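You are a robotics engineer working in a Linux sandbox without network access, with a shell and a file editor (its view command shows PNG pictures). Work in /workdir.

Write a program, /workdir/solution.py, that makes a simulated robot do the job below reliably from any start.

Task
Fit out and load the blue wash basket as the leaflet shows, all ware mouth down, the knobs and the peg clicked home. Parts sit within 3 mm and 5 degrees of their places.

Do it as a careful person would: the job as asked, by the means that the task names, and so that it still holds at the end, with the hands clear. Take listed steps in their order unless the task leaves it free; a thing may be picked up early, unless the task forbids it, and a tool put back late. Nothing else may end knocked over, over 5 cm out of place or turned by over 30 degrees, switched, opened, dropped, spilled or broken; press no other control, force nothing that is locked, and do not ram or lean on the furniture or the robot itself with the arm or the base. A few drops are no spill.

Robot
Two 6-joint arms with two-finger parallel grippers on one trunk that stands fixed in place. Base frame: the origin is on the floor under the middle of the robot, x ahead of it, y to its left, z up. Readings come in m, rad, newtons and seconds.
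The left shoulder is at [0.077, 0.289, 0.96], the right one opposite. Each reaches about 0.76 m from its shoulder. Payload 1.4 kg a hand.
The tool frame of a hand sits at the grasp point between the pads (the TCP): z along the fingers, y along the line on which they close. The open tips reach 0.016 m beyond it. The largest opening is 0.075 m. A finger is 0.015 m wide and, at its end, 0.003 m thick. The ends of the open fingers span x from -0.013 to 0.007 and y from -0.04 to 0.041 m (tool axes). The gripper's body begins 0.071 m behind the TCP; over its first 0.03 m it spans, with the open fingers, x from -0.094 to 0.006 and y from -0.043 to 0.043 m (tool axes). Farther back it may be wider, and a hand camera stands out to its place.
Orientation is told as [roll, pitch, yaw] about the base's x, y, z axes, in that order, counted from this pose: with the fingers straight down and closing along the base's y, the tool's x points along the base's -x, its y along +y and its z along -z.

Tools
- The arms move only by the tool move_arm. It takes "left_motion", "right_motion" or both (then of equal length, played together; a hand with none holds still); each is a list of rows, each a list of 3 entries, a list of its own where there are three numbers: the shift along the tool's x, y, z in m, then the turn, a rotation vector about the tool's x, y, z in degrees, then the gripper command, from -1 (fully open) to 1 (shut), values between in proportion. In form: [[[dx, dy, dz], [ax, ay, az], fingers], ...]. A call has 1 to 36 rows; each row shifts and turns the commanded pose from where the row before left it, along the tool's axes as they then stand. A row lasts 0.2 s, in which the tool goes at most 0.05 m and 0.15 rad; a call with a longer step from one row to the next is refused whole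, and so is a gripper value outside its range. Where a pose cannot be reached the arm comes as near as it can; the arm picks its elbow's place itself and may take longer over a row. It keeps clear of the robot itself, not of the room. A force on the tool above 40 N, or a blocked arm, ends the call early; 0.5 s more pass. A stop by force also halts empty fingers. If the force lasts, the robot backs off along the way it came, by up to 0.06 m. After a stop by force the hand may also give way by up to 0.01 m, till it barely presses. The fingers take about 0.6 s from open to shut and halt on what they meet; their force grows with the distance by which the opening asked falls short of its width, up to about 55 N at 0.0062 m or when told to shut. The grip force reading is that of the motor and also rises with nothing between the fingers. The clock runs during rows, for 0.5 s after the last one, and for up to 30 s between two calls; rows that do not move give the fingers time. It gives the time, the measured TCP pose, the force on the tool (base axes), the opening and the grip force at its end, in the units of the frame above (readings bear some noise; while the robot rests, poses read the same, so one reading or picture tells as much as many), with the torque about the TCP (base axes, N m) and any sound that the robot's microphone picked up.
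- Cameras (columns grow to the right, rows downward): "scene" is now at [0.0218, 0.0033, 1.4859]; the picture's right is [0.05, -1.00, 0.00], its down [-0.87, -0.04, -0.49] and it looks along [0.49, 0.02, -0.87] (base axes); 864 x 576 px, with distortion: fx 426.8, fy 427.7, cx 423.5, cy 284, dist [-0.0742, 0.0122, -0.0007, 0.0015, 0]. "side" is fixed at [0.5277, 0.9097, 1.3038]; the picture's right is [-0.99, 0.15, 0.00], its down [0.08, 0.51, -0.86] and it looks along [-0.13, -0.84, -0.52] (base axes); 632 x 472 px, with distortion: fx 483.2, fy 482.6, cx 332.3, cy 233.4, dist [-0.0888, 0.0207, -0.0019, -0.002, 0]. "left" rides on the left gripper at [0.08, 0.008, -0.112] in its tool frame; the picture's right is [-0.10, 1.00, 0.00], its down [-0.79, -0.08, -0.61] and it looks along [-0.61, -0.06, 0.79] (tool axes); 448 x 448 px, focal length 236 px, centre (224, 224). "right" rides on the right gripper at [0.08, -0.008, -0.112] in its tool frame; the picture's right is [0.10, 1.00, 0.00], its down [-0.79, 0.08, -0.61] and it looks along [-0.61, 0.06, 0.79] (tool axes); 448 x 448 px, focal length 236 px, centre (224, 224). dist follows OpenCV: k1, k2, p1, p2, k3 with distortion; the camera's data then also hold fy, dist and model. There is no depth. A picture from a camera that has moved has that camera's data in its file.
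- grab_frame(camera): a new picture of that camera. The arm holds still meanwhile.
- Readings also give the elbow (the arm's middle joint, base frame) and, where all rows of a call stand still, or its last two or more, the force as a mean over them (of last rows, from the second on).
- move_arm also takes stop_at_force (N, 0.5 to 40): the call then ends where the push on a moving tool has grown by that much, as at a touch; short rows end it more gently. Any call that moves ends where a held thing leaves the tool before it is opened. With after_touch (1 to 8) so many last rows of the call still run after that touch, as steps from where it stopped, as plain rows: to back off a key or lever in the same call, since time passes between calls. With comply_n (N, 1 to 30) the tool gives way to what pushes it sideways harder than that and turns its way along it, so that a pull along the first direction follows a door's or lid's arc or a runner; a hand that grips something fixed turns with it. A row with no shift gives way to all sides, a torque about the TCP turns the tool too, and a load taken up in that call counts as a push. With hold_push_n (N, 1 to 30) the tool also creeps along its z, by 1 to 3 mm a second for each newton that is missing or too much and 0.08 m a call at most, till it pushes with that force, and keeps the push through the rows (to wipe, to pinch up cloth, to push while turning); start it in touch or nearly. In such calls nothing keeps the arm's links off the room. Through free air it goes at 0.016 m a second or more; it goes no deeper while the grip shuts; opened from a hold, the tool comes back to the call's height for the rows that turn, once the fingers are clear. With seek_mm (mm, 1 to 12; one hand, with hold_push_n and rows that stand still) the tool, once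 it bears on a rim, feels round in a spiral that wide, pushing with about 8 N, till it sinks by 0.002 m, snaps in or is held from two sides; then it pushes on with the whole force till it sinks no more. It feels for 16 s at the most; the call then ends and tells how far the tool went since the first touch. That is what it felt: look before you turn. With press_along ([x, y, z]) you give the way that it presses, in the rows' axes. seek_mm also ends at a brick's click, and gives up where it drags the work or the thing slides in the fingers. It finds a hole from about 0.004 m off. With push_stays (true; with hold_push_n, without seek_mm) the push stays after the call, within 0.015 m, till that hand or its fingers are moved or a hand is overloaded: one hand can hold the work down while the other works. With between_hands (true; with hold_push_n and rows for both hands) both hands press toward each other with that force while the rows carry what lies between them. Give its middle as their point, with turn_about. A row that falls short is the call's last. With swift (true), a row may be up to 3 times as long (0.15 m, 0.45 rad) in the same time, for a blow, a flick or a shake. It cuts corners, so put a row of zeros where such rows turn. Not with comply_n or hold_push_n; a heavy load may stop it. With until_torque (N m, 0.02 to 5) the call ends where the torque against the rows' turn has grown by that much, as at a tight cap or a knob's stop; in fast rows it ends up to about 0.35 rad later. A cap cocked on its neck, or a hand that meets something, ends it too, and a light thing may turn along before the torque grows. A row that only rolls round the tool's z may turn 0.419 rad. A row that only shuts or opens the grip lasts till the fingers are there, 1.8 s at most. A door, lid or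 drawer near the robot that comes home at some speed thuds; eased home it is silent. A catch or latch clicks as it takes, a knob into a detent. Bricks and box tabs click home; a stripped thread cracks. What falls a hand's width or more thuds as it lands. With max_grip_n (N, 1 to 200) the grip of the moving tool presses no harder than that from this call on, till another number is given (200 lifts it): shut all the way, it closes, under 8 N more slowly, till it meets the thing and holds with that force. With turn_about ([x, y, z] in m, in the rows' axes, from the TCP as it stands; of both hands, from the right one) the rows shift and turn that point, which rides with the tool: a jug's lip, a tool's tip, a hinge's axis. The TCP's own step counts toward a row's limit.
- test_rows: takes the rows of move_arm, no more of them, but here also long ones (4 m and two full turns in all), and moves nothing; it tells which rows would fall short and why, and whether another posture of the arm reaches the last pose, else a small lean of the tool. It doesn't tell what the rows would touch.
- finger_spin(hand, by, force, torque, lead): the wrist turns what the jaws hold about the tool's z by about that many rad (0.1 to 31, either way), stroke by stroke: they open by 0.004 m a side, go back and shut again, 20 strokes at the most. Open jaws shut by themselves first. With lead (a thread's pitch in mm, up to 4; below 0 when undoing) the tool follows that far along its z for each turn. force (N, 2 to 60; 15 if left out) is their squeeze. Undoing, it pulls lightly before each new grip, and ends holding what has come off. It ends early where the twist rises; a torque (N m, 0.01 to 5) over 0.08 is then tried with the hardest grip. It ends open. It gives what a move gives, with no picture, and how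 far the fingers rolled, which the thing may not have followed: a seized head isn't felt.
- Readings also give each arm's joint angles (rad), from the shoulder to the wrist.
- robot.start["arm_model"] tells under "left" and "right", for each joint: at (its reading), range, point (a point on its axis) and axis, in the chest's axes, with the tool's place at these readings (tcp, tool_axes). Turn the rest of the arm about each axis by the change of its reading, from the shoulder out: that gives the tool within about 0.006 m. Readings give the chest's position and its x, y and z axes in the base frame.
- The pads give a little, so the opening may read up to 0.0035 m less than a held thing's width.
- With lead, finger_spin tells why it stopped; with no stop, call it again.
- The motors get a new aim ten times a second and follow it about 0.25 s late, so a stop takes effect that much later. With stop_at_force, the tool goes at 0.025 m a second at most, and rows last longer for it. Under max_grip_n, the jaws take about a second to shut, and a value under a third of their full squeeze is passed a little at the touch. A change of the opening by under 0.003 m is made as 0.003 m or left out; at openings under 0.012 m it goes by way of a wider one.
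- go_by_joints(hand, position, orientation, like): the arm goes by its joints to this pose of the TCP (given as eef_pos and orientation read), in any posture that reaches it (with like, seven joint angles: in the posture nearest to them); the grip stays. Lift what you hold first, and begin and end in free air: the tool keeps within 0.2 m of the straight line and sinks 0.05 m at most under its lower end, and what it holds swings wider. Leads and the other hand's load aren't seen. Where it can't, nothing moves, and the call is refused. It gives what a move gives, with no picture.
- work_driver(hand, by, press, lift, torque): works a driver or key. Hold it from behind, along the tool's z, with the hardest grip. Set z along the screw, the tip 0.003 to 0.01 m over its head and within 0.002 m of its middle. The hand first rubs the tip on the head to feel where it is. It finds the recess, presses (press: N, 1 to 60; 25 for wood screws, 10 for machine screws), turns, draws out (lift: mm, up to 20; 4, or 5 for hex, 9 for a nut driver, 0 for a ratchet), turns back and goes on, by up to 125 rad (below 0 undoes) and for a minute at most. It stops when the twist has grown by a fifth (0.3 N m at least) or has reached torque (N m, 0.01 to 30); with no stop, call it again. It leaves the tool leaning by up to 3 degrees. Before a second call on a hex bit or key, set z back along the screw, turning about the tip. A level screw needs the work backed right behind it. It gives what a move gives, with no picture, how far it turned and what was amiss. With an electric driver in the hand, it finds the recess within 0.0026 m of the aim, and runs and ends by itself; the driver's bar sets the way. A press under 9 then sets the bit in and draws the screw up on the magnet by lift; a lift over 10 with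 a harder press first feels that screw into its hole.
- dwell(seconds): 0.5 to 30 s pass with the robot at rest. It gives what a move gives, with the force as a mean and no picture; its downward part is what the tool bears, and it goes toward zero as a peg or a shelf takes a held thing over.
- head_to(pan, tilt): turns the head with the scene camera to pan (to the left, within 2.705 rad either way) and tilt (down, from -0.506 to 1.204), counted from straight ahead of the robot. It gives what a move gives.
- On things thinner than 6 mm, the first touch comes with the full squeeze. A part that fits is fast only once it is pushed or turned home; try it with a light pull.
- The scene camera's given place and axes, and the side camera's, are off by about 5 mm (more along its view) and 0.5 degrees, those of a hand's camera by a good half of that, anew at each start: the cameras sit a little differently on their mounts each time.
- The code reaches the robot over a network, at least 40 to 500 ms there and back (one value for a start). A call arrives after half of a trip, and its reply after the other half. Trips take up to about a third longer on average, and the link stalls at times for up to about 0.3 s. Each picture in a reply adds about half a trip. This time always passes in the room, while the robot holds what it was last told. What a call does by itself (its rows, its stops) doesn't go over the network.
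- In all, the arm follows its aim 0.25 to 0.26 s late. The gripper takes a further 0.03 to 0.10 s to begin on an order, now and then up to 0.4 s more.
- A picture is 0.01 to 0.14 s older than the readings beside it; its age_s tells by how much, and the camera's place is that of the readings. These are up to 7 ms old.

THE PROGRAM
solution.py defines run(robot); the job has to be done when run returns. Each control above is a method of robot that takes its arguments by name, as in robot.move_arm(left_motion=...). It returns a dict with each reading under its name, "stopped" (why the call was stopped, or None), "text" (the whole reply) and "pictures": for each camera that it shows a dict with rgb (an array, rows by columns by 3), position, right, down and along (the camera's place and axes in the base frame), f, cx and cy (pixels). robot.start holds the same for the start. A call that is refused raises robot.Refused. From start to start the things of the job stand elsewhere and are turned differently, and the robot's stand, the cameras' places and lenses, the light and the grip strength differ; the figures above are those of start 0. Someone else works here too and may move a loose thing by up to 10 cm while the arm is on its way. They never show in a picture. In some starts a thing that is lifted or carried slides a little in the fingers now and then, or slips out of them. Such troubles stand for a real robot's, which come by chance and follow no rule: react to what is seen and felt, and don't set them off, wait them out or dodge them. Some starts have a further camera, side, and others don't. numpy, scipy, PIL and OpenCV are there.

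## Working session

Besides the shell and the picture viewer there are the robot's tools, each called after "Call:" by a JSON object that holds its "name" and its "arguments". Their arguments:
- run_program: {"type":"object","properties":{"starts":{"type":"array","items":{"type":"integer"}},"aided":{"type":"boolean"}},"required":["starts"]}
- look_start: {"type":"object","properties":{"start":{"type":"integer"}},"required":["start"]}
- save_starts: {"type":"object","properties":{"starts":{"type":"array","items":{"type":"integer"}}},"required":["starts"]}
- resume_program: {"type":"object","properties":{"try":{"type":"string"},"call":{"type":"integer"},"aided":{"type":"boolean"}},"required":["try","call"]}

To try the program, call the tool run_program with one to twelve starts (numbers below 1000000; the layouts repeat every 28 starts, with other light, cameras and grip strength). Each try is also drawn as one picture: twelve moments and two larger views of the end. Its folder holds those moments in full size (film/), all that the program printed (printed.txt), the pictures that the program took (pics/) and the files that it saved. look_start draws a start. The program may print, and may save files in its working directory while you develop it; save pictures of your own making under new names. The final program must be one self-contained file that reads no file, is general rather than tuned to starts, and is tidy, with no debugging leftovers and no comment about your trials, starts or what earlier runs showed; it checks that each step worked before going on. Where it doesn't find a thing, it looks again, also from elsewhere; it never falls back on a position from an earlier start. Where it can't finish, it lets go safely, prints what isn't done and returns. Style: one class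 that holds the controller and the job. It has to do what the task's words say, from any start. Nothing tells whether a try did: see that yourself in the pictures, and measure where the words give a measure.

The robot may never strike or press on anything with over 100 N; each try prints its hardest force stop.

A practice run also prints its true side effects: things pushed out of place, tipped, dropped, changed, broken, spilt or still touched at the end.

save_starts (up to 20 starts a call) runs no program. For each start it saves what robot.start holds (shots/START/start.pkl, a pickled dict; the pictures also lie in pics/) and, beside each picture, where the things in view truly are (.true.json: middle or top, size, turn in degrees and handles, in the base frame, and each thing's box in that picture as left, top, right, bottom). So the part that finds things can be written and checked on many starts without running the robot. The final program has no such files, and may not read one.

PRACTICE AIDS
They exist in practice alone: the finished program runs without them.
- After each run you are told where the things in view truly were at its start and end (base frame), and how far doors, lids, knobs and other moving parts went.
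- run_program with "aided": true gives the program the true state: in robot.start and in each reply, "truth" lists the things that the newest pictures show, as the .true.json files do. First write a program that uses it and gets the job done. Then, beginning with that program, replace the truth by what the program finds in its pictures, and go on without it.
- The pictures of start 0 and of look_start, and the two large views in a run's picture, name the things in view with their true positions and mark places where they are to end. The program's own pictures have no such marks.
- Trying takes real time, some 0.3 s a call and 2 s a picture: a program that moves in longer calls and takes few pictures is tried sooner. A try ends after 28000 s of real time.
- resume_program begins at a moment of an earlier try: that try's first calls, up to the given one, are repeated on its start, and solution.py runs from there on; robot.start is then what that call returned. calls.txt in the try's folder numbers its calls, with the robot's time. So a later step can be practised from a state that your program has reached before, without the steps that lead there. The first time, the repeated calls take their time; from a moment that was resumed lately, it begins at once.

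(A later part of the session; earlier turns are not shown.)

```bash
cd /workdir; cat src/a_geom.py src/b_shape.py src/c_models.py
```

```text
"""Fits out and loads the wash basket: peg, dividers, ware mouth down, hold-down grid and lock knobs."""
from contextlib import suppress
from itertools import chain, count, islice, product
from types import SimpleNamespace as Record

import cv2
import numpy as np
from scipy.spatial.transform import Rotation

# ---------------------------------------------------------------- poses

TABLE = 0.74
UP = np.array([0.0, 0.0, 1.0])
FINGERS_DOWN = np.diag([-1.0, 1.0, -1.0])
SIDE = {"left": 1, "right": -1}
OTHER = {"left": "right", "right": "left"}
rad = np.radians


def rx(a):
    return np.array([[1, 0, 0], [0, np.cos(a), -np.sin(a)], [0, np.sin(a), np.cos(a)]])


def ry(a):
    return np.array([[np.cos(a), 0, np.sin(a)], [0, 1, 0], [-np.sin(a), 0, np.cos(a)]])


def rz(a):
    return np.array([[np.cos(a), -np.sin(a), 0], [np.sin(a), np.cos(a), 0], [0, 0, 1]])


def pose(place=(0, 0, 0), turn=None):
    T = np.eye(4)
    T[:3, 3] = place
    if turn is not None:
        T[:3, :3] = turn
    return T


def inv(T):
    return pose(-T[:3, :3].T @ T[:3, 3], T[:3, :3].T)


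def apply(T, points):
    return np.asarray(points) @ T[:3, :3].T + T[:3, 3]


def shifted(T, by):
    return pose(T[:3, 3] + by, T[:3, :3])


def to_pose(x):
    return pose(x[:3], cv2.Rodrigues(np.array(x[3:], float))[0])


def to_vector(T):
    return np.r_[T[:3, 3], Rotation.from_matrix(T[:3, :3]).as_rotvec()]


def yaw_of(T):
    return np.arctan2(T[1, 0], T[0, 0])


def wrap(a, period=2 * np.pi):
    return (a + period / 2) % period - period / 2


def unit(v):
    return v / (np.linalg.norm(v, axis=-1, keepdims=True) + 1e-12)


def tool_axes(yaw, tilt=0.0):
    """Tool axes with the fingers down; a positive tilt lowers the camera's side."""
    return rz(yaw) @ ry(-tilt) @ FINGERS_DOWN


def level_path(a, b):
    """Poses that slide and turn from a to b on the table, in small steps."""
    shift, turn = (b - a)[:3, 3], wrap(yaw_of(b) - yaw_of(a))
    n = int(max(np.linalg.norm(shift) / 0.012, abs(turn) / 0.07) + 0.8)
    return [pose(a[:3, 3] + shift * (i + 1) / n, rz(yaw_of(a) + turn * (i + 1) / n)) for i in range(n)]


def spread_out(points, gap):
    kept = []
    for point in points:
        if all(np.linalg.norm(point - other) > gap for other in kept):
            kept.append(point)
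    return kept


# ---------------------------------------------------------------- arm kinematics

JOINT_LOW = np.array([-2.5, -1.53, 0.3, -1.535, 0.035, -2.059])
JOINT_HIGH = np.array([2.5, 2.059, 3.05, 1.535, 3.1, 2.059])
UPPER_ARM, FOREARM, WRIST = 0.264, np.array([0.245, 0, 0.06]), 0.074
WRIST_TO_TCP = np.array([-0.044, 0, -0.1663])


def links(hand, q):
    """The places of shoulder, elbow, wrist and wrist pivot, and the tool's pose."""
    s = SIDE[hand]
    plane = rz(-s * q[0])
    shoulder = np.array([0.06, 0.3 * s, 0.96]) + plane @ [0.02, 0, 0]
    elbow = shoulder + plane @ ry(q[1]) @ [0, 0, UPPER_ARM]
    wrist = elbow + plane @ ry(q[1] + q[2] - np.pi / 2) @ FOREARM
    turn = plane @ ry(q[1] + q[2] + q[3] - np.pi)
    pivot = wrist - WRIST * turn[:, 2]
    turn = turn @ rx(s * (q[4] - np.pi / 2)) @ rz(s * q[5])
    return shoulder, elbow, wrist, pivot, pose(pivot + turn @ WRIST_TO_TCP, turn @ FINGERS_DOWN)


def forward(hand, q):
    return links(hand, q)[-1]


def joint_path(a, b, step=0.085):
    """Joint angles from a to b, by that many rad a row at the most, easing out and in."""
    most = np.abs((b - a) * [1, 1, 0.8, 0.7, 0.7, 0.65]).max()
    n = int(most / step) + 1
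    return [a + (b - a) * share for share in [0.3 / n, *np.arange(1, n) / n, 1 - 0.3 / n, 1]] if most > 0.002 else [b]


def inverse(hand, T):
    """The six joint angles for a tool pose, or None when it is out of reach."""
    s = SIDE[hand]
    turn = T[:3, :3] @ FINGERS_DOWN
    w = T[:3, 3] - turn @ WRIST_TO_TCP - [0.06, 0.3 * s, 0.96]
    azimuth = np.arctan2(w[1], w[0])
    M = rz(-azimuth) @ turn
    pitch = np.arctan2(M[0, 2], M[2, 2])
    r, z = np.hypot(w[0], w[1]) - 0.02 + WRIST * np.sin(pitch), w[2] + WRIST * np.cos(pitch)
    fore = np.linalg.norm(FOREARM)
    cosine = (r * r + z * z - UPPER_ARM**2 - fore**2) / (2 * UPPER_ARM * fore)
    if abs(cosine) > 1:
        return None
    bend = np.arccos(cosine)
    shoulder = np.arctan2(r, z) - np.arctan2(fore * np.sin(bend), UPPER_ARM + fore * cosine)
    elbow = bend + np.arctan2(FOREARM[2], FOREARM[0])
    return np.array([-s * azimuth, shoulder, elbow, pitch + np.pi - shoulder - elbow,
                     np.pi / 2 - s * np.arcsin(np.clip(M[1, 2], -1, 1)), s * np.arctan2(M[1, 0], M[1, 1])])


# ---------------------------------------------------------------- shapes
# A box is (x0, x1, y0, y1, z0, z1), a round is (x, y, z0, z1, r0, r1) and an
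# edge point is (place, tangent, outward direction), all in the thing's frame.


def line_edges(a, b, outward, n):
    a, b = np.array(a, float), np.array(b, float)
    t = (np.arange(n)[:, None] + 0.5) / n
    return np.c_[a + t * (b - a), np.tile(unit(b - a), (n, 1)), np.tile(outward, (n, 1))]


def frame_edges(x0, x1, y0, y1, z, nx, ny, sign=1):
    return np.vstack([line_edges([x0, y0, z], [x1, y0, z], [0, -sign, 0], nx),
                      line_edges([x0, y1, z], [x1, y1, z], [0, sign, 0], nx),
                      line_edges([x0, y0, z], [x0, y1, z], [-sign, 0, 0], ny),
                      line_edges([x1, y0, z], [x1, y1, z], [sign, 0, 0], ny)])


def circle(n):
    a = np.arange(n) * 2 * np.pi / n
    return np.c_[np.cos(a), np.sin(a), 0 * a]


def box_corners(b):
    return np.array([[x, y, z] for x in b[:2] for y in b[2:4] for z in b[4:]], float)


def round_corners(r, n=40):
    return np.vstack([circle(n) * r[4] + [r[0], r[1], r[2]], circle(n) * r[5] + [r[0], r[1], r[3]]])


def shape(colour, boxes=(), rounds=(), hulls=None, edges=()):
    if hulls is None:
        hulls = [box_corners(b) for b in boxes] + [round_corners(r) for r in rounds]
    return Record(colour=colour, boxes=np.array(boxes, float).reshape(-1, 6), hulls=hulls,
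                  rounds=np.array(rounds, float).reshape(-1, 6), edges=np.vstack([np.zeros((0, 9)), *edges]),
                  size=np.abs(np.vstack(hulls)).max(0) + 0.02)


def surface(form):
    """Points all over a shape."""
    boxes = [list(product(*(np.linspace(a, b, int((b - a) / 0.022) + 2) for a, b in zip(box[::2], box[1::2]))))
             for box in form.boxes]
    return np.vstack(boxes + [round_corners(r, 8) for r in form.rounds])


def hidden(eye, points, solids):
    """Which of the points cannot be seen from the eye because one of the (shape, pose) is between."""
    out = np.zeros(len(points), bool)
    for form, T in solids:
        p = apply(inv(T), points)
        d = apply(inv(T), eye) - p + 1e-9
        near = 0.001 / np.linalg.norm(d, axis=1)
        for b in form.boxes:
            t0, t1 = (b[0::2] - p) / d, (b[1::2] - p) / d
            out |= np.minimum(np.maximum(t0, t1).min(1), 1) > np.maximum(np.minimum(t0, t1).max(1), 0) + near
        for x, y, z0, z1, r0, r1 in form.rounds:
            t0, t1, o = (z0 - p[:, 2]) / d[:, 2], (z1 - p[:, 2]) / d[:, 2], p[:, :2] - [x, y]
            a = (d[:, :2] ** 2).sum(1)
            mid = -(o * d[:, :2]).sum(1) / a
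            half = np.sqrt(np.maximum(mid**2 - ((o * o).sum(1) - max(r0, r1) ** 2) / a, 0))
            out |= (np.minimum(np.minimum(np.maximum(t0, t1), mid + half), 1)
                    > np.maximum(np.maximum(np.minimum(t0, t1), mid - half), 0) + near)
    return out


def gaps(spheres, solids):
    """For each set of spheres (x, y, z, radius), how far it stays from the solids."""
    return (distance(spheres[..., :3].reshape(-1, 3), solids).reshape(spheres.shape[:2]) - spheres[..., 3]).min(1)


def sphere_gaps(spheres, others):
    """For each set of spheres, how far it stays from the other spheres."""
    apart = np.linalg.norm(spheres[:, :, None, :3] - others[:, :3], axis=-1)
    return (apart - spheres[:, :, None, 3] - others[:, 3]).min((1, 2))


def distance(points, solids):
    """The distance of each point from the nearest of the (shape, pose), up to 0.1 m; negative inside."""
    out = np.full(len(points), 0.1)
    for form, T in solids:
        p = apply(inv(T), points)
        near = np.flatnonzero((np.abs(p) < form.size + 0.06).all(1))
        p, least = p[near], out[near]
        for b in form.boxes:
            d = np.maximum(b[0::2] - p, p - b[1::2])
            least = np.minimum(least, np.linalg.norm(np.maximum(d, 0), axis=1) + np.minimum(d.max(1), 0))
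        for x, y, z0, z1, r0, r1 in form.rounds:
            side = np.hypot(p[:, 0] - x, p[:, 1] - y) - np.interp(p[:, 2], [z0, z1], [r0, r1])
            end = np.maximum(z0 - p[:, 2], p[:, 2] - z1)
            least = np.minimum(least, np.hypot(np.maximum(side, 0), np.maximum(end, 0))
                               + np.minimum(np.maximum(side, end), 0))
        out[near] = least
    return out



# ---------------------------------------------------------------- the hand

CAMERA_IN_TOOL = {
    hand: pose([0.0801, 0.0079 * s, -0.1119 - 0.0007 * s], Rotation.from_matrix(
        [[-0.0976 * s, -0.7871, -0.6091], [0.9952, -0.0772 * s, -0.0597 * s], [0, -0.612, 0.7908]]).as_matrix())
    for hand, s in SIDE.items()}
FULL_OPENING = 0.075
PAD = np.array([-0.0005, 0, 0.009])
# Sections of a finger from the tip up: z, x of the back edge, x of the front edge, thickness.
FINGER = [(0.0169, 0.0035, 0.0036, 0.0034), (0.007, -0.0126, 0.0055, 0.0037), (-0.003, -0.0213, 0.0055, 0.0055),
          (-0.013, -0.0292, 0.0055, 0.0074), (-0.03, -0.043, 0.0055, 0.0148), (-0.061, -0.0716, 0.0055, 0.0275)]


def finger_hulls(opening):
    sections = []
    for z, back, front, thickness in FINGER:
        gap = 0.04 * max(0, 0.007 - z)
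        sections.append(np.array([[back, gap, z], [front, thickness, z], [min(front, 0.004), gap, z]]))
    return [(np.vstack(pair) + [0, opening / 2, 0]) * [1, s, 1]
            for s in (1, -1) for pair in zip(sections, sections[1:])]


FINGER_LEVELS = np.arange(0.016, -0.06, -0.0033)
FINGER_SPHERES = 8 * len(FINGER_LEVELS)


def hand_spheres(hand, opening):
    """Spheres (x, y, z, radius) that stand for the fingers, the gripper's body and the camera."""
    table = np.array(FINGER[::-1])
    sections = zip(FINGER_LEVELS, *(np.interp(FINGER_LEVELS, table[:, 0], table[:, i]) for i in (1, 2, 3)))
    spheres = [(x, s * (opening / 2 + y), z, 0.001) for z, back, front, thickness in sections for s in (1, -1)
               for x in (back, front) for y in (0.001, thickness)]
    spheres += [(x, y, -0.083, 0.016) for x in (-0.082, -0.044, -0.006) for y in (-0.032, 0, 0.032)]
    spheres += [(-0.044, 0, z, 0.036) for z in (-0.115, -0.15, -0.18)]
    spheres += [(x, 0, -0.125, 0.015) for x in (0.01, 0.035, 0.06)] + [(0.088, 0.008 * SIDE[hand], -0.128, 0.018)]
    return np.array(spheres)


def hand_shape(opening):
    """Boxes that stand for the hand where it blocks a view."""
    fingers = [(back, 0.0055, *sorted((s * opening / 2, s * (opening / 2 + thickness))), z0, z1) for s in (1, -1)
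               for z0, z1, back, thickness in ((-0.003, 0.014, -0.012, 0.004), (-0.03, -0.003, -0.034, 0.01),
                                               (-0.071, -0.03, -0.062, 0.022))]
    return shape("dark", fingers + [(-0.094, 0.006, -0.043, 0.043, -0.22, -0.071), (0, 0.105, -0.026, 0.026, -0.145, -0.11)])


def arm_spheres(hand, q):
    """Spheres round the wrist's motors and the forearm, in the base frame."""
    _, elbow, wrist, pivot, T = links(hand, q)
    outward = rz(-SIDE[hand] * q[5]).T @ [1, 0, 0] @ (T[:3, :3] @ FINGERS_DOWN).T
    return np.array([[*wrist, 0.05], [*(wrist + elbow) / 2, 0.055], [*(pivot + 0.06 * outward), 0.04],
                     [*(pivot + 0.06 * outward + 0.6 * (wrist - pivot)), 0.04]])


# ---------------------------------------------------------------- the things
# The basket's frame lies on the table under its middle, x toward a handle, the socket at -y.

FLOOR, RIM, HANDLE_TOP, STUD_TOP = 0.0075, 0.0455, 0.0785, 0.099
INNER, OUTER, POST, HOLE_PITCH = 0.0975, 0.1015, 0.1115, 0.01322
WALLS = [(INNER, OUTER, -OUTER, OUTER, 0, RIM), (-OUTER, -INNER, -OUTER, OUTER, 0, RIM),
         (-OUTER, OUTER, INNER, OUTER, 0, RIM), (-OUTER, OUTER, -OUTER, -INNER, 0, RIM)]
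HANDLES = [(0.1017, 0.1213, -0.04, 0.04, 0, HANDLE_TOP), (-0.1213, -0.1017, -0.04, 0.04, 0, HANDLE_TOP)]
BASKET = shape(
    "blue", WALLS + HANDLES + [(-INNER, INNER, -INNER, INNER, 0, FLOOR)],
    [(POST, 0, 0, STUD_TOP, 0.004, 0.004), (-POST, 0, 0, STUD_TOP, 0.004, 0.004), (0, -POST, 0, RIM, 0.01, 0.01)],
    [box_corners(b) for b in HANDLES + [(-OUTER, OUTER, -OUTER, OUTER, 0.0035, RIM)]],
    [frame_edges(x - 0.0038, x + 0.0038, y - 0.0038, y + 0.0038, FLOOR, 1, 1, -1)
     for x in np.arange(-7, 8) * HOLE_PITCH for y in np.arange(-7, 8) * HOLE_PITCH])
BASKET_TOP_EDGES = np.vstack([frame_edges(-OUTER, OUTER, -OUTER, OUTER, RIM, 40, 40),
                              frame_edges(-INNER, INNER, -INNER, INNER, RIM, 40, 40, -1)]
                             + [frame_edges(*b[:4], HANDLE_TOP, 5, 16) for b in HANDLES])
BASKET_BOUNDS, BASKET_SURROUNDS = (
    shape("blue", [np.add(box, margin * np.array([-1, 1, -1, 1, 0, 0.6])) for box in HANDLES + [(*(-OUTER, OUTER) * 2, 0, RIM)]])
    for margin in (0.004, 0.045))
BASKET_FOOT = np.vstack([frame_edges(*b[:4], 0.004, n, n)[:, :3] for b, n in zip([(-OUTER, OUTER) * 2] + HANDLES, (16, 5, 5))]
                        + [box_corners((-OUTER, OUTER, -OUTER, OUTER, 0.004, 0.004)), 0.01 * circle(8) + [0, -POST, 0.004]])

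# The trays' frames lie on the table under the middle of the ware and of the dividers.
TRAY_TOP, WARE_PITCH = 0.008, 0.083
WARE_TRAY = shape("white", [(-0.198, 0.126, -0.126, 0.126, 0, TRAY_TOP)])
RACK_TRAY = shape("white", [(-0.073, 0.256, -0.13, 0.13, 0, TRAY_TOP)])
HOLDER_PLACE, HOLDER_TOP = [-0.164, -0.085, 0], 0.023
PEG_HOLDER = shape("white", rounds=[(0, 0, 0, HOLDER_TOP, 0.01, 0.01)])
RAILS = shape("white", [(-0.06, 0.06, y - 0.008, y + 0.008, 0, 0.02) for y in (-0.073, 0.073)])

# Room that the hands keep out of: the table, the robot's stand and, from the ware tray, the leaflet and the wall.
TABLE_TOP = (shape("grey", [(0, 2, -2, 2, 0, TABLE)]), np.eye(4))
STAND = (shape("grey", [(-0.4, 0.2, -0.6, 0.6, 0, 0.905)]), np.eye(4))
BACKDROP = shape("grey", [(0.135, 0.5, -0.15, 0.45, 0, 0.3), (-0.6, 0.5, -0.6, -0.33, 0, 0.8)])

# A part's frame lies in its middle (the peg's in the middle of its head), z up as it is to end.
CELL = 0.065


def turned_shape(colour, heights, radii, middle):
    return shape(colour, rounds=[(0, 0, z0 - middle, z1 - middle, r0, r1)
                                 for z0, z1, r0, r1 in zip(heights, heights[1:], radii, radii[1:])])


def divider_shape(colour, slots):
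    """A plate with two slots in its upper (slots = 1) or lower edge."""
    def plate(corners):
        return np.array([[x, y, z * slots] for x, z in corners for y in (-0.0015, 0.0015)])

    hulls = [plate([(-0.095, -0.019), (0.095, -0.019), (0.097, -0.017), (-0.097, -0.017), (0.097, 0), (-0.097, 0)])]
    for a, b in ((-0.097, -0.0347), (-0.0305, 0.0305), (0.0347, 0.097)):
        hulls.append(plate([(a, -0.01), (b, -0.01), (a, 0.014), (b, 0.014), (a + 0.0025, 0.019), (b - 0.0025, 0.019)]))
    return shape(colour, [(-0.097, 0.097, -0.0015, 0.0015, -0.019, 0.019)], hulls=hulls)


GRID_PITCH, GRID_FACE, GRID_SEAT = np.array([0.0195, 0.0214]), -0.008, 0.08
GRID_HOLES = [frame_edges(x - 0.0072, x + 0.0072, y - 0.0081, y + 0.0081, GRID_FACE, 2, 2, -1)
              for x in np.arange(-4.5, 5) * GRID_PITCH[0] for y in np.arange(-3.5, 4) * GRID_PITCH[1]]
GRID_BORDER = [line_edges([a * x0, b * y0, GRID_FACE], [a * x1, b * y1, GRID_FACE], [a * ox, b * oy, 0], n)
               for a in (1, -1) for b in (1, -1)
               for x0, y0, x1, y1, ox, oy, n in ((0, 0.088, 0.1, 0.088, 0, 1, 16), (0.1, 0.035, 0.1, 0.088, 1, 0, 9),
                                                 (0.1, 0.035, 0.1225, 0.035, 0, 1, 5),
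                                                 (0.1225, 0, 0.1225, 0.035, 1, 0, 8))]
GRID_SHAPE = shape("grey", [(-0.1, 0.1, -0.088, 0.088, -0.013, GRID_FACE), (-0.1225, 0.1225, -0.035, 0.035, -0.013, GRID_FACE),
                            (-0.03, 0.03, -0.006, 0.006, GRID_FACE, 0.013)], edges=GRID_HOLES + GRID_BORDER)


def grasp(height, tilt, along=0.0, yaw=0.0):
    """The tool's pose in a part's frame, with the pads at that height and so far along it toward the camera."""
    return pose(turn=rz(yaw)) @ pose([-along, 0, height], tool_axes(0, rad(tilt))) @ pose(-PAD)


def grip_tilt(G):
    """The tilt in degrees of a grasp across a part's axis; not a number for one along it."""
    return np.degrees(np.arctan2(-G[2, 0], -G[2, 2])) if abs(G[2, 1]) < 0.5 else np.nan


def make_kind(name, form, grip_at, width, squeeze, entry, places, turn=0.0):
    """A sort of part: where and how hard it is gripped, and how far above its place it starts to engage."""
    corners, is_round = np.vstack(form.hulls), len(form.rounds) > 0
    if is_round:
        tilts = [-150, -135, -120, -105, -90, -75, -60, -52, -46, -40, -30, -20, -10, 0,
                 10, 18, 25, 31, 36, 40, 43, 46, 52, 56, 60, 64, 75, 90, 105, 120, 135, 150]
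        grasps = [(grasp(grip_at * np.sign(90 - abs(tilt)), tilt), width) for tilt in tilts]
        if name == "peg":
            grasps = [(G if abs(tilt) < 30 else grasp(0, tilt) @ pose([0, 0, -0.003]), width)
                      for tilt, (G, _) in zip(tilts, grasps)]
        low, high = corners[:, 2].min(), corners[:, 2].max()
        grasps += [(pose([0, 0, (low + high) / 2], rx(s * np.pi / 2)) @ grasp(0, 0), high - low) for s in (1, -1)]
    else:
        along = 0.02 if width < 0.005 else 0.0
        grasps = [(grasp(grip_at, tilt, along), width) for tilt in (-10, 0, 10, 18, 25, 31, 36, 40)]
        if form is GRID_SHAPE:
            grasps += [(grasp(grip_at, tilt, yaw=np.pi / 2), 0.06) for tilt in (0, 10, 18, 25, 31, 36, 40)]
        else:
            grasps += [(pose([x, 0, 0], rx(np.pi / 2)) @ grasp(height, tilt, yaw=yaw), 0.038) for x in (-0.055, 0.055)
                       for yaw in (0, np.pi) for height, tilt in ((0.0007, -27), (0.0022, -14), (0.0034, 0), (0.0043, 25))]
    below = -corners[:, 2].min()
    feet = np.array([[x, 0, -below] for x in ([0] if is_round else corners[:, 0].max() * np.array([-1, 1]))])
    spins = np.array([pose(turn=rz(rad(a))) for a in range(0, 360, 10 if is_round else 180)])
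    leans = [ry(share * np.arctan2(corners[:, 0].max(), below)) for share in (-0.56, -0.3, 0, 0.3, 0.56)]
    leaning = np.array([spin @ pose((-(corners @ lean[2]).min() - below) * UP, lean) for lean in leans for spin in spins])
    return Record(name=name, form=form, corners=corners, below=below, feet=feet, surface=surface(form), round=is_round,
                  grasps=grasps, spins=spins, leaning=leaning, leeway=0.011 if width < 0.025 else 0.014, squeeze=squeeze,
                  entry=entry, places=[pose([x, y, z + below], rz(turn)) for x, y, z in places])


def ware_row(y):
    return [(x, y, FLOOR) for x in (-CELL, 0, CELL)]


PEG = make_kind("peg", turned_shape("purple", [0, 0.0015, 0.013, 0.0131, 0.028, 0.031],
                                    [0.0026, 0.0038, 0.0038, 0.01, 0.01, 0.008], 0.022),
                0.002, 0.02, 40, 0.013, [(0, -POST, RIM - 0.013)])
LOWER = make_kind("lower divider", divider_shape("orange", 1), 0.009, 0.003, 20, 0.038,
                  [(0, CELL / 2, FLOOR), (0, -CELL / 2, FLOOR)])
UPPER = make_kind("upper divider", divider_shape("yellow", -1), 0.009, 0.003, 20, 0.038,
                  [(-CELL / 2, 0, FLOOR), (CELL / 2, 0, FLOOR)], np.pi / 2)
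SAUCE_POT = make_kind("sauce pot", turned_shape("steel", [0, 0.003, 0.058, 0.062], [0.0262, 0.0246, 0.0201, 0.018], 0.031),
                      0.018, 0.042, 14, 0.038, ware_row(CELL))
TASTING_CUP = make_kind("tasting cup", turned_shape("red", [0, 0.064, 0.066], [0.0241, 0.0182, 0.0174], 0.033),
                        0.019, 0.039, 12, 0.038, ware_row(0))
MILK_POT = make_kind("milk pot", turned_shape("green", [0, 0.008, 0.02, 0.04, 0.056, 0.061],
                                              [0.0243, 0.0213, 0.0223, 0.0225, 0.0216, 0.0181], 0.0305),
                     0.017, 0.044, 14, 0.038, ware_row(-CELL))
GRID = make_kind("grid", GRID_SHAPE, 0.003, 0.012, 45, STUD_TOP - GRID_SEAT, [(0, 0, GRID_SEAT)])
KNOB = make_kind("knob", turned_shape("dark", [0, 0.015, 0.018, 0.02], [0.0114, 0.0114, 0.0104, 0.006], 0.01),
                 0.0025, 0.022, 45, STUD_TOP - GRID_SEAT - 0.005, [(x, 0, GRID_SEAT + 0.005) for x in (-POST, POST)])
WARE, DIVIDERS, PUSH_FITS = (SAUCE_POT, TASTING_CUP, MILK_POT), (LOWER, UPPER), (PEG, KNOB)
STEPS = (PEG, *DIVIDERS, *WARE, GRID, KNOB)


# Ways to take hold of the basket, by a wall or by the end of a handle, each with the opening that it needs.
BASKET_GRASPS = [(pose(turn=rz(side * np.pi / 2)) @ pose([along * s, out, 0], rz(way)) @ grasp(height, tilt, 0.007), opening)
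                 for sides, along, out, height, opening in ((range(4), 0.066, INNER + 0.002, RIM - 0.013, 0.021),
                                                            ((1, 3), 0.034, POST, HANDLE_TOP - 0.01, 0.033))
                 for side, s, way, tilt in product(sides, (1, -1), (0, np.pi), (0, 15, 30))]

def stroke_point(slope):
    """Where the peg's head is, from the holder's top, when its pin slopes so much toward the holder and touches it."""
    height = min(PEG.below * np.cos(max(slope, 0)) - 0.008, 0.014)
    return np.array([-0.0137 - (PEG.below * np.sin(slope) if slope > 0 else height * np.tan(slope)), 0, height])


# The tilts of a grasp in which a peg or knob is pushed home: from, to and best.
PUSH_TILTS, BEST_TILT = (-1, 26), 15
```

```bash
cd /workdir; cat src/f_control.py src/g_plan.py
```

```text
# ---------------------------------------------------------------- controller and job

FRICTION = rad([0.15, 0.85, 0.5, 0.4, 0.33, 0.35])
BACKLASH = rad([0.15, 0.04, 0.04, 0.03, 0.04, 0.1])
STIFFNESS = np.array([80, 80, 80, 11, 10, 10])
ARM_SPREAD = np.r_[rad([0.6, 0.6, 1.0, 3.0, 1.8, 2.2]), 0.012, 0.006, 0.004]
LOOK_NOISE, NO_DOUBT = doubt(0.0007, rad(0.15)), np.zeros((6, 6))
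HOVER, ARM_GAP, BLOCKED = 0.05, 0.055, 100
POKES = np.vstack([np.zeros((2, 2)), 0.002 * circle(6)[:, :2], 0.004 * circle(10)[:, :2]])
PARKED = {hand: pose([0.22, 0.39 * s, 1.1], tool_axes(rad(30 * s), rad(30))) for hand, s in SIDE.items()}


class BasketLoader:
    """Drives both arms, keeps track of every part, and does the leaflet's steps in their order."""

    def __init__(self, robot):
        self.robot, self.reply = robot, robot.start
        self.arms = {}
        for hand in SIDE:
            read = self.read_pose(hand)
            self.arms[hand] = Record(
                command=read, q=inverse(hand, read), lag=np.array([-FRICTION, FRICTION]), play=np.zeros(6),
                synced=False, grip=-1.0, mount=CAMERA_IN_TOOL[hand], mounts=[], local=np.eye(4), looks=0, watching=None)
        # The filter's state: each arm's joint offsets and shift, then the basket's x, y and turn.
        self.state = np.zeros(21)
        self.covariance = np.diag(np.r_[ARM_SPREAD, ARM_SPREAD, 0.002, 0.002, 0.006] ** 2)
        self.parts, self.trays, self.fixtures, self.bounds, self.mirages = [], [], [], [STAND], []
        self.numbers, self.clicks, self.arranged = count(), 0, None

    # ------------------------------------------------------------ where things are

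    def read_pose(self, hand):
        turn = Rotation.from_euler("xyz", self.reply[hand + "_orientation"]).as_matrix()
        return pose(self.reply[hand + "_eef_pos"], turn @ FINGERS_DOWN)

    def errors(self, hand, state=None):
        own = (self.state if state is None else state)[0 if hand == "left" else 9:]
        return own[:6], own[6:9]

    def modelled_pose(self, hand, q, state=None):
        offsets, shift = self.errors(hand, state)
        return shifted(forward(hand, q - self.arms[hand].play + offsets), shift)

    def tool(self, hand):
        arm = self.arms[hand]
        return self.modelled_pose(hand, arm.q) @ arm.local

    def joints(self, hand, T):
        """The joint angles, as they would read, that put the tool truly at T; None when out of reach."""
        offsets, shift = self.errors(hand)
        q = inverse(hand, shifted(T @ inv(self.arms[hand].local), -shift))
        return None if q is None else q - offsets

    def opening(self, hand):
        return self.reply[hand + "_grip_width"]

    def basket(self, state=None):
        x, y, turn = (self.state if state is None else state)[18:]
        return pose([x, y, TABLE], rz(turn))

    def frame(self, name):
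        """A part's pose is kept in the frame of what carries it: the table, the basket or a hand."""
        return np.eye(4) if name == "table" else self.basket() if name == "basket" else self.tool(name)

    def pose_of(self, part):
        return self.frame(part.frame) @ part.T

    def over_basket(self, point):
        return np.abs(apply(inv(self.basket()), point)[:2]).max() < POST + 0.006

    def set_pose(self, part, T, frame=None):
        part.frame = frame or ("basket" if self.over_basket(T[:3, 3]) else "table")
        part.T = inv(self.frame(part.frame)) @ T

    def held(self, hand):
        return next((part for part in self.parts if part.frame == hand), None)

    def things(self, *but):
        return [(part.kind.form, self.pose_of(part)) for part in self.parts if part not in but]

    def loose_things(self, *but):
        return [(part.kind.form, part.T) for part in self.parts if part.frame == "table" and part not in but]

    def standing(self, *but):
        """All that stands on the table or the trays."""
        return self.fixtures + [(BASKET, self.basket())] + self.things(*but)

    def obstacles(self, *but):
        return [TABLE_TOP] + self.bounds + self.trays + self.standing(*but)

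    def support(self, point):
        """The height of the table, a tray or the basket's floor under the point."""
        probe = np.array([[*point[:2], TABLE + 0.004]])
        return TABLE + TRAY_TOP * (not self.trays or distance(probe, self.trays + [(BASKET, self.basket())])[0] < 0)

    # ------------------------------------------------------------ moving

    def take_joints(self, hand, q):
        arm = self.arms[hand]
        if q is not None:
            arm.play, arm.q = np.clip(arm.play + q - arm.q, -BACKLASH, BACKLASH), q

    def take_reply(self, reply):
        heard = reply["text"].lower().partition("heard")[2]
        self.reply, self.clicks = reply, self.clicks + ("snap" in heard or "click" in heard)
        for hand in SIDE:
            self.take_joints(hand, inverse(hand, self.read_pose(hand)))

    def sync(self, hand):
        """Gives the arm an absolute aim where it stands, so that its commanded pose is known."""
        arm, place = self.arms[hand], self.read_pose(hand)
        with suppress(self.robot.Refused):
            self.take_reply(self.robot.go_by_joints(
                hand=hand, position=self.reply[hand + "_eef_pos"], orientation=self.reply[hand + "_orientation"],
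                like=self.reply[hand + "_joint angles"]))
            arm.command, arm.synced = place, True

    def send(self, hand, commands, **options):
        """Plays a list of commanded poses, one or more rows each. Tells whether all were played."""
        arm, rows, last = self.arms[hand], [], self.arms[hand].command
        for T in commands:
            step = to_vector(inv(last) @ T)
            n = int(max(np.linalg.norm(step[:3]) / 0.048, np.linalg.norm(step[3:]) / 0.145)) + 1
            for i in range(n):
                shift = to_pose(step * i / n)[:3, :3].T @ step[:3] / n
                rows.append([shift.tolist(), np.degrees(step[3:] / n).tolist(), float(arm.grip)])
            last = T
        for i in range(0, len(rows), 36):
            self.take_reply(self.robot.move_arm(**{hand + "_motion": rows[i:i + 36]}, **options))
            if self.reply["stopped"] or "out of reach" in self.reply["text"]:
                arm.command, arm.synced = self.read_pose(hand), False
                self.arms[OTHER[hand]].synced &= not self.reply["stopped"]
                return False
        arm.command = last
        return True

    def make_way(self, hand):
        """Parks the other hand if it has just kept this one from moving. Tells whether it did."""
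        crowded = "the other arm" in self.reply["text"] and not self.held(OTHER[hand])
        if crowded:
            self.park(OTHER[hand])
        return crowded

    def drive(self, hand, path, rest=1, free=True):
        """Follows a path of joint angles, leading each joint by its friction, which it learns in free air."""
        arm = self.arms[hand]
        start, before = arm.q, arm.q - arm.play
        aim = inverse(hand, arm.command)
        aim, way, commands = start.copy() if aim is None else aim, np.zeros(6), []
        for q in path:
            moves = np.abs(q - before) > rad(0.04)
            way[moves] = np.sign(q - before)[moves]
            before = np.where(moves, q, before)
            aim = np.where(way == 0, aim, q + way * BACKLASH + np.where(way > 0, arm.lag[1], arm.lag[0]))
            commands.append(forward(hand, np.clip(aim, JOINT_LOW, JOINT_HIGH)))
        played = self.send(hand, commands + commands[-1:] * rest)
        if played and free and arm.synced and np.linalg.norm(self.reply[hand + "_wrist_force"]) < 4:
            for j in np.flatnonzero(way):
                side, gain = int(way[j] > 0), 0.35 if abs(arm.q[j] - start[j]) < rad(6) else 0.15
                change = gain * np.clip(aim[j] - arm.q[j] - arm.lag[side, j], -FRICTION[j], FRICTION[j])
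                arm.lag[side, j] += change
                arm.lag[1 - side, j] += 0.4 * change
            arm.lag = np.clip(arm.lag, [-2 * FRICTION, -0.2 * FRICTION], [0.2 * FRICTION, 2 * FRICTION])
        return played

    def glide(self, hand, T, speed=0.012, **options):
        """Moves the tool straight to T, by speed metres a row, easing in at the end."""
        now = self.tool(hand)
        step = to_vector(inv(now) @ T)
        n = int(max(np.linalg.norm(step[:3]) / speed, np.linalg.norm(step[3:]) / (6 * speed)) + 0.8)
        shares = [*np.arange(1, n) / n, 1 - 0.3 / n, 1] if n else [1]
        path = [self.joints(hand, now @ to_pose(step * share)) for share in shares]
        if any(q is None for q in path) or np.minimum(path[-1] - JOINT_LOW, JOINT_HIGH - path[-1]).min() < 0:
            return False
        return self.drive(hand, path, **options) or self.make_way(hand) and self.drive(hand, path[-2:], **options)

    def settle(self, hand, T, points, within):
        """Glides to T, and again till these points of the tool lie that near to where they belong."""
        for _ in range(4):
            if not self.glide(hand, T):
                return False
            off = np.linalg.norm((apply(self.tool(hand), points) - apply(T, points))[:, :2], axis=1).max()
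            if off < within:
                break
        return off < within + 0.004

    def creep(self, hand, T, point):
        """Lets the tool down to T in small steps, steering a point of it back onto its plumb line after each.

        It stops early where the tool no longer follows, because it rests on something.
        """
        arm, behind = self.arms[hand], 0
        for _ in range(16):
            tool = self.tool(hand)
            off = apply(T, point) - apply(tool, point)
            if off[2] > -0.0005 or behind > 0.0024:
                break
            turn, pivot = rz(0.6 * yaw_of(T @ inv(tool))), apply(arm.command, point)
            down = 0.002 if np.linalg.norm(off[:2]) < 0.0009 else 0.0012
            if not self.send(hand, [pose(pivot + [*0.7 * off[:2], -down], turn) @ shifted(arm.command, -pivot)] * 2):
                return False
            behind = max(0, behind + down + (self.tool(hand) - tool)[2, 3])
        return True

    def push(self, hand, poses, point, forces):
        """Leads the tool through the poses, a row each, while a point of it bears on something with those forces."""
        path = []
        for T, force in zip(poses, forces):
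            q = self.joints(hand, T)
            if q is None:
                return False
            places = np.array([apply(forward(hand, q + 1e-4 * e), point) for e in np.eye(7, 6)])
            path.append(q + (places[:6] - places[6]) @ force / 1e-4 / STIFFNESS)
        return self.drive(hand, path, free=False)

    def press(self, hand, T, point, forces):
        return self.push(hand, [T] * len(forces), point, np.outer(forces, -UP))

    def route(self, hand, T):
        """The joint path to T that goes up as far as the things on the way need, across, and down."""
        arm, part = self.arms[hand], self.held(hand)
        ends, goal, routes = (self.tool(hand), T), self.joints(hand, T), []
        for level in np.arange(min(end[2, 3] for end in ends), 1.14, 0.02):
            vias = [self.raised(hand, end, level - end[2, 3]) if level > end[2, 3] else end for end in ends]
            vias = [None if via is None else self.joints(hand, via) for via in vias]
            if goal is None or any(q is None for q in vias):
                continue
            across = [self.modelled_pose(hand, q) for q in [vias[0]] + joint_path(*vias)]
            spheres = self.spheres(hand, across, self.opening(hand), part)
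            room, apart = gaps(spheres, self.obstacles(part)).min(), sphere_gaps(spheres, self.other_arm(hand)).min()
            routes.append(Record(room=min(room, 0.018), apart=apart, path=(
                joint_path(arm.q, vias[0], 0.07) + joint_path(*vias) + joint_path(vias[1], goal, 0.06))))
            if room >= 0.018:
                break
        return max(routes, key=lambda route: route.room, default=None)

    def travel(self, hand, T):
        """Goes to T through free air, after the other hand has made way if it has to and can."""
        arm, parking = self.arms[hand], T is PARKED[hand]
        arm.local, arm.watching = np.eye(4), None
        for _ in range(2):
            if not arm.synced:
                self.sync(hand)
            route = self.route(hand, T)
            if route is None:
                return False
            if route.apart < ARM_GAP and not parking:
                if self.held(OTHER[hand]):
                    return False
                self.park(OTHER[hand])
            if self.drive(hand, route.path):
                return True
            if parking or not self.make_way(hand):
                break
        return False

    def park(self, hand):
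        for _ in range(2):
            if np.linalg.norm(self.tool(hand)[:3, 3] - PARKED[hand][:3, 3]) > 0.05:
                self.travel(hand, PARKED[hand])

    def set_fingers(self, hand, opening, **options):
        arm = self.arms[hand]
        grip, arm.grip = arm.grip, np.clip(1 - 2 * opening / FULL_OPENING, -1, 1)
        if options or grip != arm.grip:
            self.send(hand, [arm.command], **options)

    # ------------------------------------------------------------ planning

    def posture_cost(self, hand, T):
        """How awkward the arm's posture is with the tool at T; infinite when it cannot be had."""
        q = self.joints(hand, T)
        if q is None:
            return np.inf
        margins = np.minimum(q - JOINT_LOW, JOINT_HIGH - q)
        if margins.min() < 0.06 or q[2] < 0.44:
            return np.inf
        return (3 * max(0, 1 - margins.min() / 0.3) ** 2 + 3 * max(0, (0.9 - q[2]) / 0.4) ** 2
                + 0.25 * q[5] ** 2 + 0.6 * (q[4] - np.pi / 2) ** 2)

    def raised(self, hand, T, height, slant=0.8):
        """T lifted by that height and drawn toward the shoulder as far as the reach needs, or None."""
        inward = unit(np.array([0.06 - T[0, 3], 0.3 * SIDE[hand] - T[1, 3], 0]))
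        for pull in np.arange(0, slant * height + 1e-6, 0.003):
            lifted = shifted(T, height * UP + pull * inward)
            if self.posture_cost(hand, lifted) < np.inf:
                return lifted
        return None

    def spheres(self, hand, poses, opening, part=None):
        """For each tool pose, spheres that stand for the hand, the wrist and the part that the hand holds."""
        own, (offsets, shift), spheres = hand_spheres(hand, opening), self.errors(hand), []
        if part:
            own = np.vstack([own, np.c_[apply(part.T, part.kind.surface), np.zeros(len(part.kind.surface))]])
        for T in poses:
            q = self.joints(hand, T)
            arm = np.zeros((4, 4)) if q is None else arm_spheres(hand, q + offsets) + [*shift, 0]
            spheres.append(np.vstack([np.c_[apply(T, own[:, :3]), own[:, 3]], arm]))
        return np.array(spheres)

    def other_arm(self, hand):
        other = OTHER[hand]
        return self.spheres(other, [self.tool(other)], self.opening(other))[0]

    def holds(self, hand, part, T, way, slant, leaning=False):
        """The cost of the best way to hold the part at T with a (grasp, width), and that way's spin.

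        The hand comes from above, with at most that slant. A way in which it would touch something costs over BLOCKED.
        With leaning, the part may lean as far as still lets it right itself when it is let go.
        """
        kind, (G, width), ways = part.kind, way, []
        spins = kind.leaning if leaning else kind.spins
        tools = T @ spins @ G
        roll = 0.17 + abs(T[2, 2]) * np.hypot(*T[:2, 2]) if kind.round else 0.8
        usable = (tools[:, 2, 2] < -0.4) & (np.abs(tools[:, 2, 1]) < roll)
        for spin, tool in zip(spins[usable], tools[usable]):
            lean = np.arccos(min(1, -tool[2, 2]))
            cost = self.posture_cost(hand, tool) + (lean / rad(27 + 23 * slant)) ** 2 + 3 * tool[2, 1] ** 2
            top = self.raised(hand, tool, HOVER, slant) if cost < np.inf else None
            if top is not None:
                cost += 0.3 * self.posture_cost(hand, top) + 6 * max(0, tool[2, 0] - 0.15) + 18 * (1 - spin[2, 2])
                ways.append((cost, spin, tool, top))
        if not ways:
            return np.inf, None
        solids = self.bounds + self.standing(part)
        parked = self.spheres(OTHER[hand], [PARKED[OTHER[hand]]], FULL_OPENING)[0, FINGER_SPHERES:]
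        poses = [X for _, _, tool, top in ways for X in (tool, shifted(tool, (top - tool)[:3, 3] / 2))]
        spheres = self.spheres(hand, poses, width + kind.leeway)
        room, spare, above = (gaps(spheres, group).reshape(-1, 2).min(1)
                              for group in (solids, self.loose_things(part), [TABLE_TOP] + self.trays))
        apart = sphere_gaps(spheres[1::2, FINGER_SPHERES:] + [0, 0, 0.04, 0], parked) - ARM_GAP
        body = gaps(spheres[::2, FINGER_SPHERES:], [TABLE_TOP, (kind.form, T)] + self.trays + solids)
        room = np.min([room, spare - 0.003, body - 0.003, apart], axis=0)
        costs = ([way[0] for way in ways] + 5 * np.maximum(0, 1 - room / 0.012) ** 2
                 + 4 * np.maximum(0, 0.5 - above / 0.004) + 20 * (room < 0) + BLOCKED * ((room < -0.003) | (above < -0.006)))
        return costs.min(), ways[costs.argmin()][1]

    def stroke(self, hand, held):
        """The cost and the tool's poses of the best sweep against the holder that swings a peg, held so, into line."""
        tilt, top, choices = grip_tilt(inv(held)), self.fixtures[0][1][:3, 3] + HOLDER_TOP * UP, []
        for lean in range(10, 51, 8):
            first, last = tilt - lean, max(BEST_TILT - lean, -22)
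            if last + 5 < first <= 56:
                arc = [stroke_point(slope) for slope in rad(np.linspace(first, last, 9))]
                sweep = np.array([pose(head, tool_axes(np.pi, rad(lean))) @ pose(-held[:3, 3])
                                  for head in [arc[0] + [-0.008, 0, 0], arc[0] + [-0.003, 0, 0]] + arc])
                cost = abs(lean - BEST_TILT) / 25 + (max(0, first) / 36) ** 3
                for path in (pose(top, rz(heading)) @ sweep for heading in rad(np.arange(0, 360, 15))):
                    choices.append((cost + self.posture_cost(hand, path[0]), path))
        solids, best = self.obstacles(*self.of_kind(PEG)), (np.inf, None)
        for cost, path in sorted(choices, key=lambda choice: choice[0]):
            if cost >= best[0]:
                break
            poses = [shifted(path[0], 0.03 * UP), path[0], path[-1], path[-1] @ pose([0.012, 0, 0])]
            if sum(self.posture_cost(hand, T) for T in poses) < np.inf:
                spheres = self.spheres(hand, poses[:3], 0.02)
                cost += 5 * max(0, 1 - gaps(spheres, self.loose_things(*self.of_kind(PEG))).min() / 0.025) ** 2
                if cost < best[0] and gaps(spheres, solids).min() > 0.005:
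                    best = (cost, path)
        return best

    def meeting(self, move):
        """Where a divider that is held by its edges can be passed on, and the other hand's grasp of its faces; or None."""
        hand, other, part, choices = move.hand, OTHER[move.hand], move.part, []
        grasps = [(self.holds(other, part, self.pose_of(move.target), (G, width), 0.05)[0], spin @ G)
                  for G, width in part.kind.grasps if width < 0.01 for spin in part.kind.spins]
        for x, y, yaw, roll in product((0.36, 0.42, 0.48), (-0.05, 0.05), rad(np.arange(0, 360, 20)), rad([-50, -40, 40, 50])):
            T = pose([x, y, 0.92], rz(yaw) @ rx(roll))
            cost = self.posture_cost(hand, T @ inv(part.T))
            if cost < 5 and (T @ inv(part.T))[2, 2] < -0.5:
                choices += [(cost + 0.5 * later + sum(self.posture_cost(other, T @ G @ pose(-back * UP)) for back in (0, 0.11)) / 2, T, G)
                            for later, G in grasps if later < BLOCKED]
        solids, best = self.obstacles(part), (np.inf, None)
        for cost, T, G in sorted(choices, key=lambda choice: choice[0])[:300]:
            if cost < best[0]:
                giver, taker = self.spheres(hand, [T @ inv(part.T)], 0.05), self.spheres(other, [T @ G], 0.03)
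                fingers, bodies = (sphere_gaps(taker[:, start:], giver[0, start:])[0] for start in (0, FINGER_SPHERES))
                cost += 100 * max(0, 0.035 - fingers) + 100 * max(0, 0.07 - bodies)
                if cost < best[0] and fingers > 0.01 and min(gaps(giver, solids), gaps(taker, solids))[0] > 0.02:
                    best = (cost, (T, G))
        return best[1]

    def endings(self, part, place):
        """For each hand and grasp, the cost of seating the part with it, as holds gives it."""
        ways = []
        for hand, (G, width) in product(SIDE, part.kind.grasps):
            if part.kind in DIVIDERS and width > 0.01:
                ways.append((10 + grip_tilt(pose(turn=rx(-np.pi / 2)) @ G) / 10, None))
            elif part.kind not in PUSH_FITS or PUSH_TILTS[0] < grip_tilt(G) < PUSH_TILTS[1]:
                ways.append(self.holds(hand, part, self.basket() @ place, (G, width), 0.05))
            elif part.kind is PEG:
                ways.append((max(self.stroke(hand, pose(turn=ry(slip)) @ inv(G))[0] for slip in (-0.08, 0.08)) + 2, None))
            else:
                ways.append((np.inf, None))
        return ways

    def stages(self, part):
        """Free places where the part can be set down, to be taken up again in another way."""
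        kind, now = part.kind, self.pose_of(part)
        lying = [rz(a) @ ry(lean) for a in rad(np.arange(0, 360, 30)) for lean in rad([90, 118] if now[2, 2] < -0.5 else [90])]
        if not kind.round:
            return []
        if kind is PEG:
            return [self.basket() @ pose([x, y, FLOOR + resting_height(kind, turn)], turn)
                    for x, y in ((0, 0), (0.03, -0.02), (0, 0.03)) for turn in lying]
        solids, places = self.obstacles(part), []
        if kind in WARE and now[2, 2] > 0.8:
            cells = [self.basket() @ pose([x, y, FLOOR + kind.below]) for x in (-CELL, 0, CELL) for y in (-CELL, 0, CELL)]
            places = [T for T in cells if distance(T[None, :3, 3], self.things(part))[0] > 0.027]
        turns = lying if now[2, 2] < -0.5 else [np.eye(3)]
        size, spots = np.linalg.norm(kind.corners[:, :2 if now[2, 2] > 0.8 else 3], axis=1).max(), []
        for x in np.arange(-0.205, 0.1, 0.02):
            for y in np.arange(-0.09, 0.5, 0.02):
                middle = apply(self.trays[0][1], [x, y, 0])
                middle[2] = self.support(middle)
                ring = middle + circle(12) * (size + 0.008)
                room = distance(np.vstack([ring + 0.011 * UP, ring + 0.03 * UP, ring - 0.004 * UP]), solids).reshape(3, -1)
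                if (room[:2].min() > 0.0105 and room[2].max() < 0 and np.linalg.norm((middle - now[:3, 3])[:2]) > 0.02
                        and not self.over_basket(middle)):
                    spots.append(middle)
        between, near = (spread_out(sorted(spots, key=lambda p: np.hypot(p[0] - 0.33, p[1] - y)), 0.05)[:5]
                         for y in (0, np.copysign(0.3, now[1, 3])))
        for spot in spread_out(between + near, 0.03):
            places += [pose(spot + resting_height(kind, turn) * UP, turn) for turn in turns]
        return places

    def may_lean(self, part, stage):
        """Tells whether a fallen part may be stood up at the stage by letting it go aslant."""
        return part.fallen and stage[2, 2] > 0.9

    def plan(self, parts, place):
        """The cheapest next move that brings one of the parts to the place, at once or by way of a stage."""
        def table(part, T, slant=0.05, leaning=False, after=None):
            ways = enumerate(product(SIDE, kind.grasps))
            return [self.holds(hand, part, T, G, slant, leaning) if after is None or after[way][0] < BLOCKED
                    else (np.inf, None) for way, (hand, G) in ways]

        def leg(begin, end):
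            costs = [a[0] + b[0] for a, b in zip(begin, end)]
            return min(costs), int(np.argmin(costs))

        kind, moves = parts[0].kind, []
        for part in parts:
            upright = self.pose_of(part)[2, 2]
            part.fallen, askew = upright < 0.8, upright < 0.975 and kind in (*WARE, KNOB)
            begin = [(cost + 3 * part.tried.count(way), spin) for way, (cost, spin)
                     in enumerate(table(part, self.pose_of(part), 0.05 if part.frame == "basket" else 0.35))]
            end = self.endings(part, place)
            cost, way = leg(begin, end)
            moves.append((cost + 25 * askew, way, part, begin, end, None))
        if min(move[0] for move in moves) > (25 if kind is PEG else 7):
            _, _, part, begin, end, _ = min(moves, key=lambda move: min(way[0] for way in move[3]))
            for T in self.stages(part) if part.stagings < 5 else []:
                cost, way = leg(begin, table(part, T, leaning=self.may_lean(part, T), after=begin))
                if cost < BLOCKED:
                    onward = 20 if self.pose_of(part)[2, 2] < -0.5 else leg(table(part, T, after=end), end)[0]
                    moves.append((cost + onward + 2, way, part, begin, end, T))
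        cost, way, part, begin, _, stage = min(moves, key=lambda move: move[0])
        if cost > BLOCKED:
            return None
        G, width = kind.grasps[way % len(kind.grasps)]
        return Record(part=part, hand=list(SIDE)[way // len(kind.grasps)], grip=begin[way][1] @ G, width=width, way=way,
                      target=Record(frame="basket", T=place, place=place) if stage is None else self.stage_at(stage),
                      spin=np.eye(4), cost=cost)

    def stage_at(self, T):
        stage = Record(place=None)
        self.set_pose(stage, T)
        return stage
```

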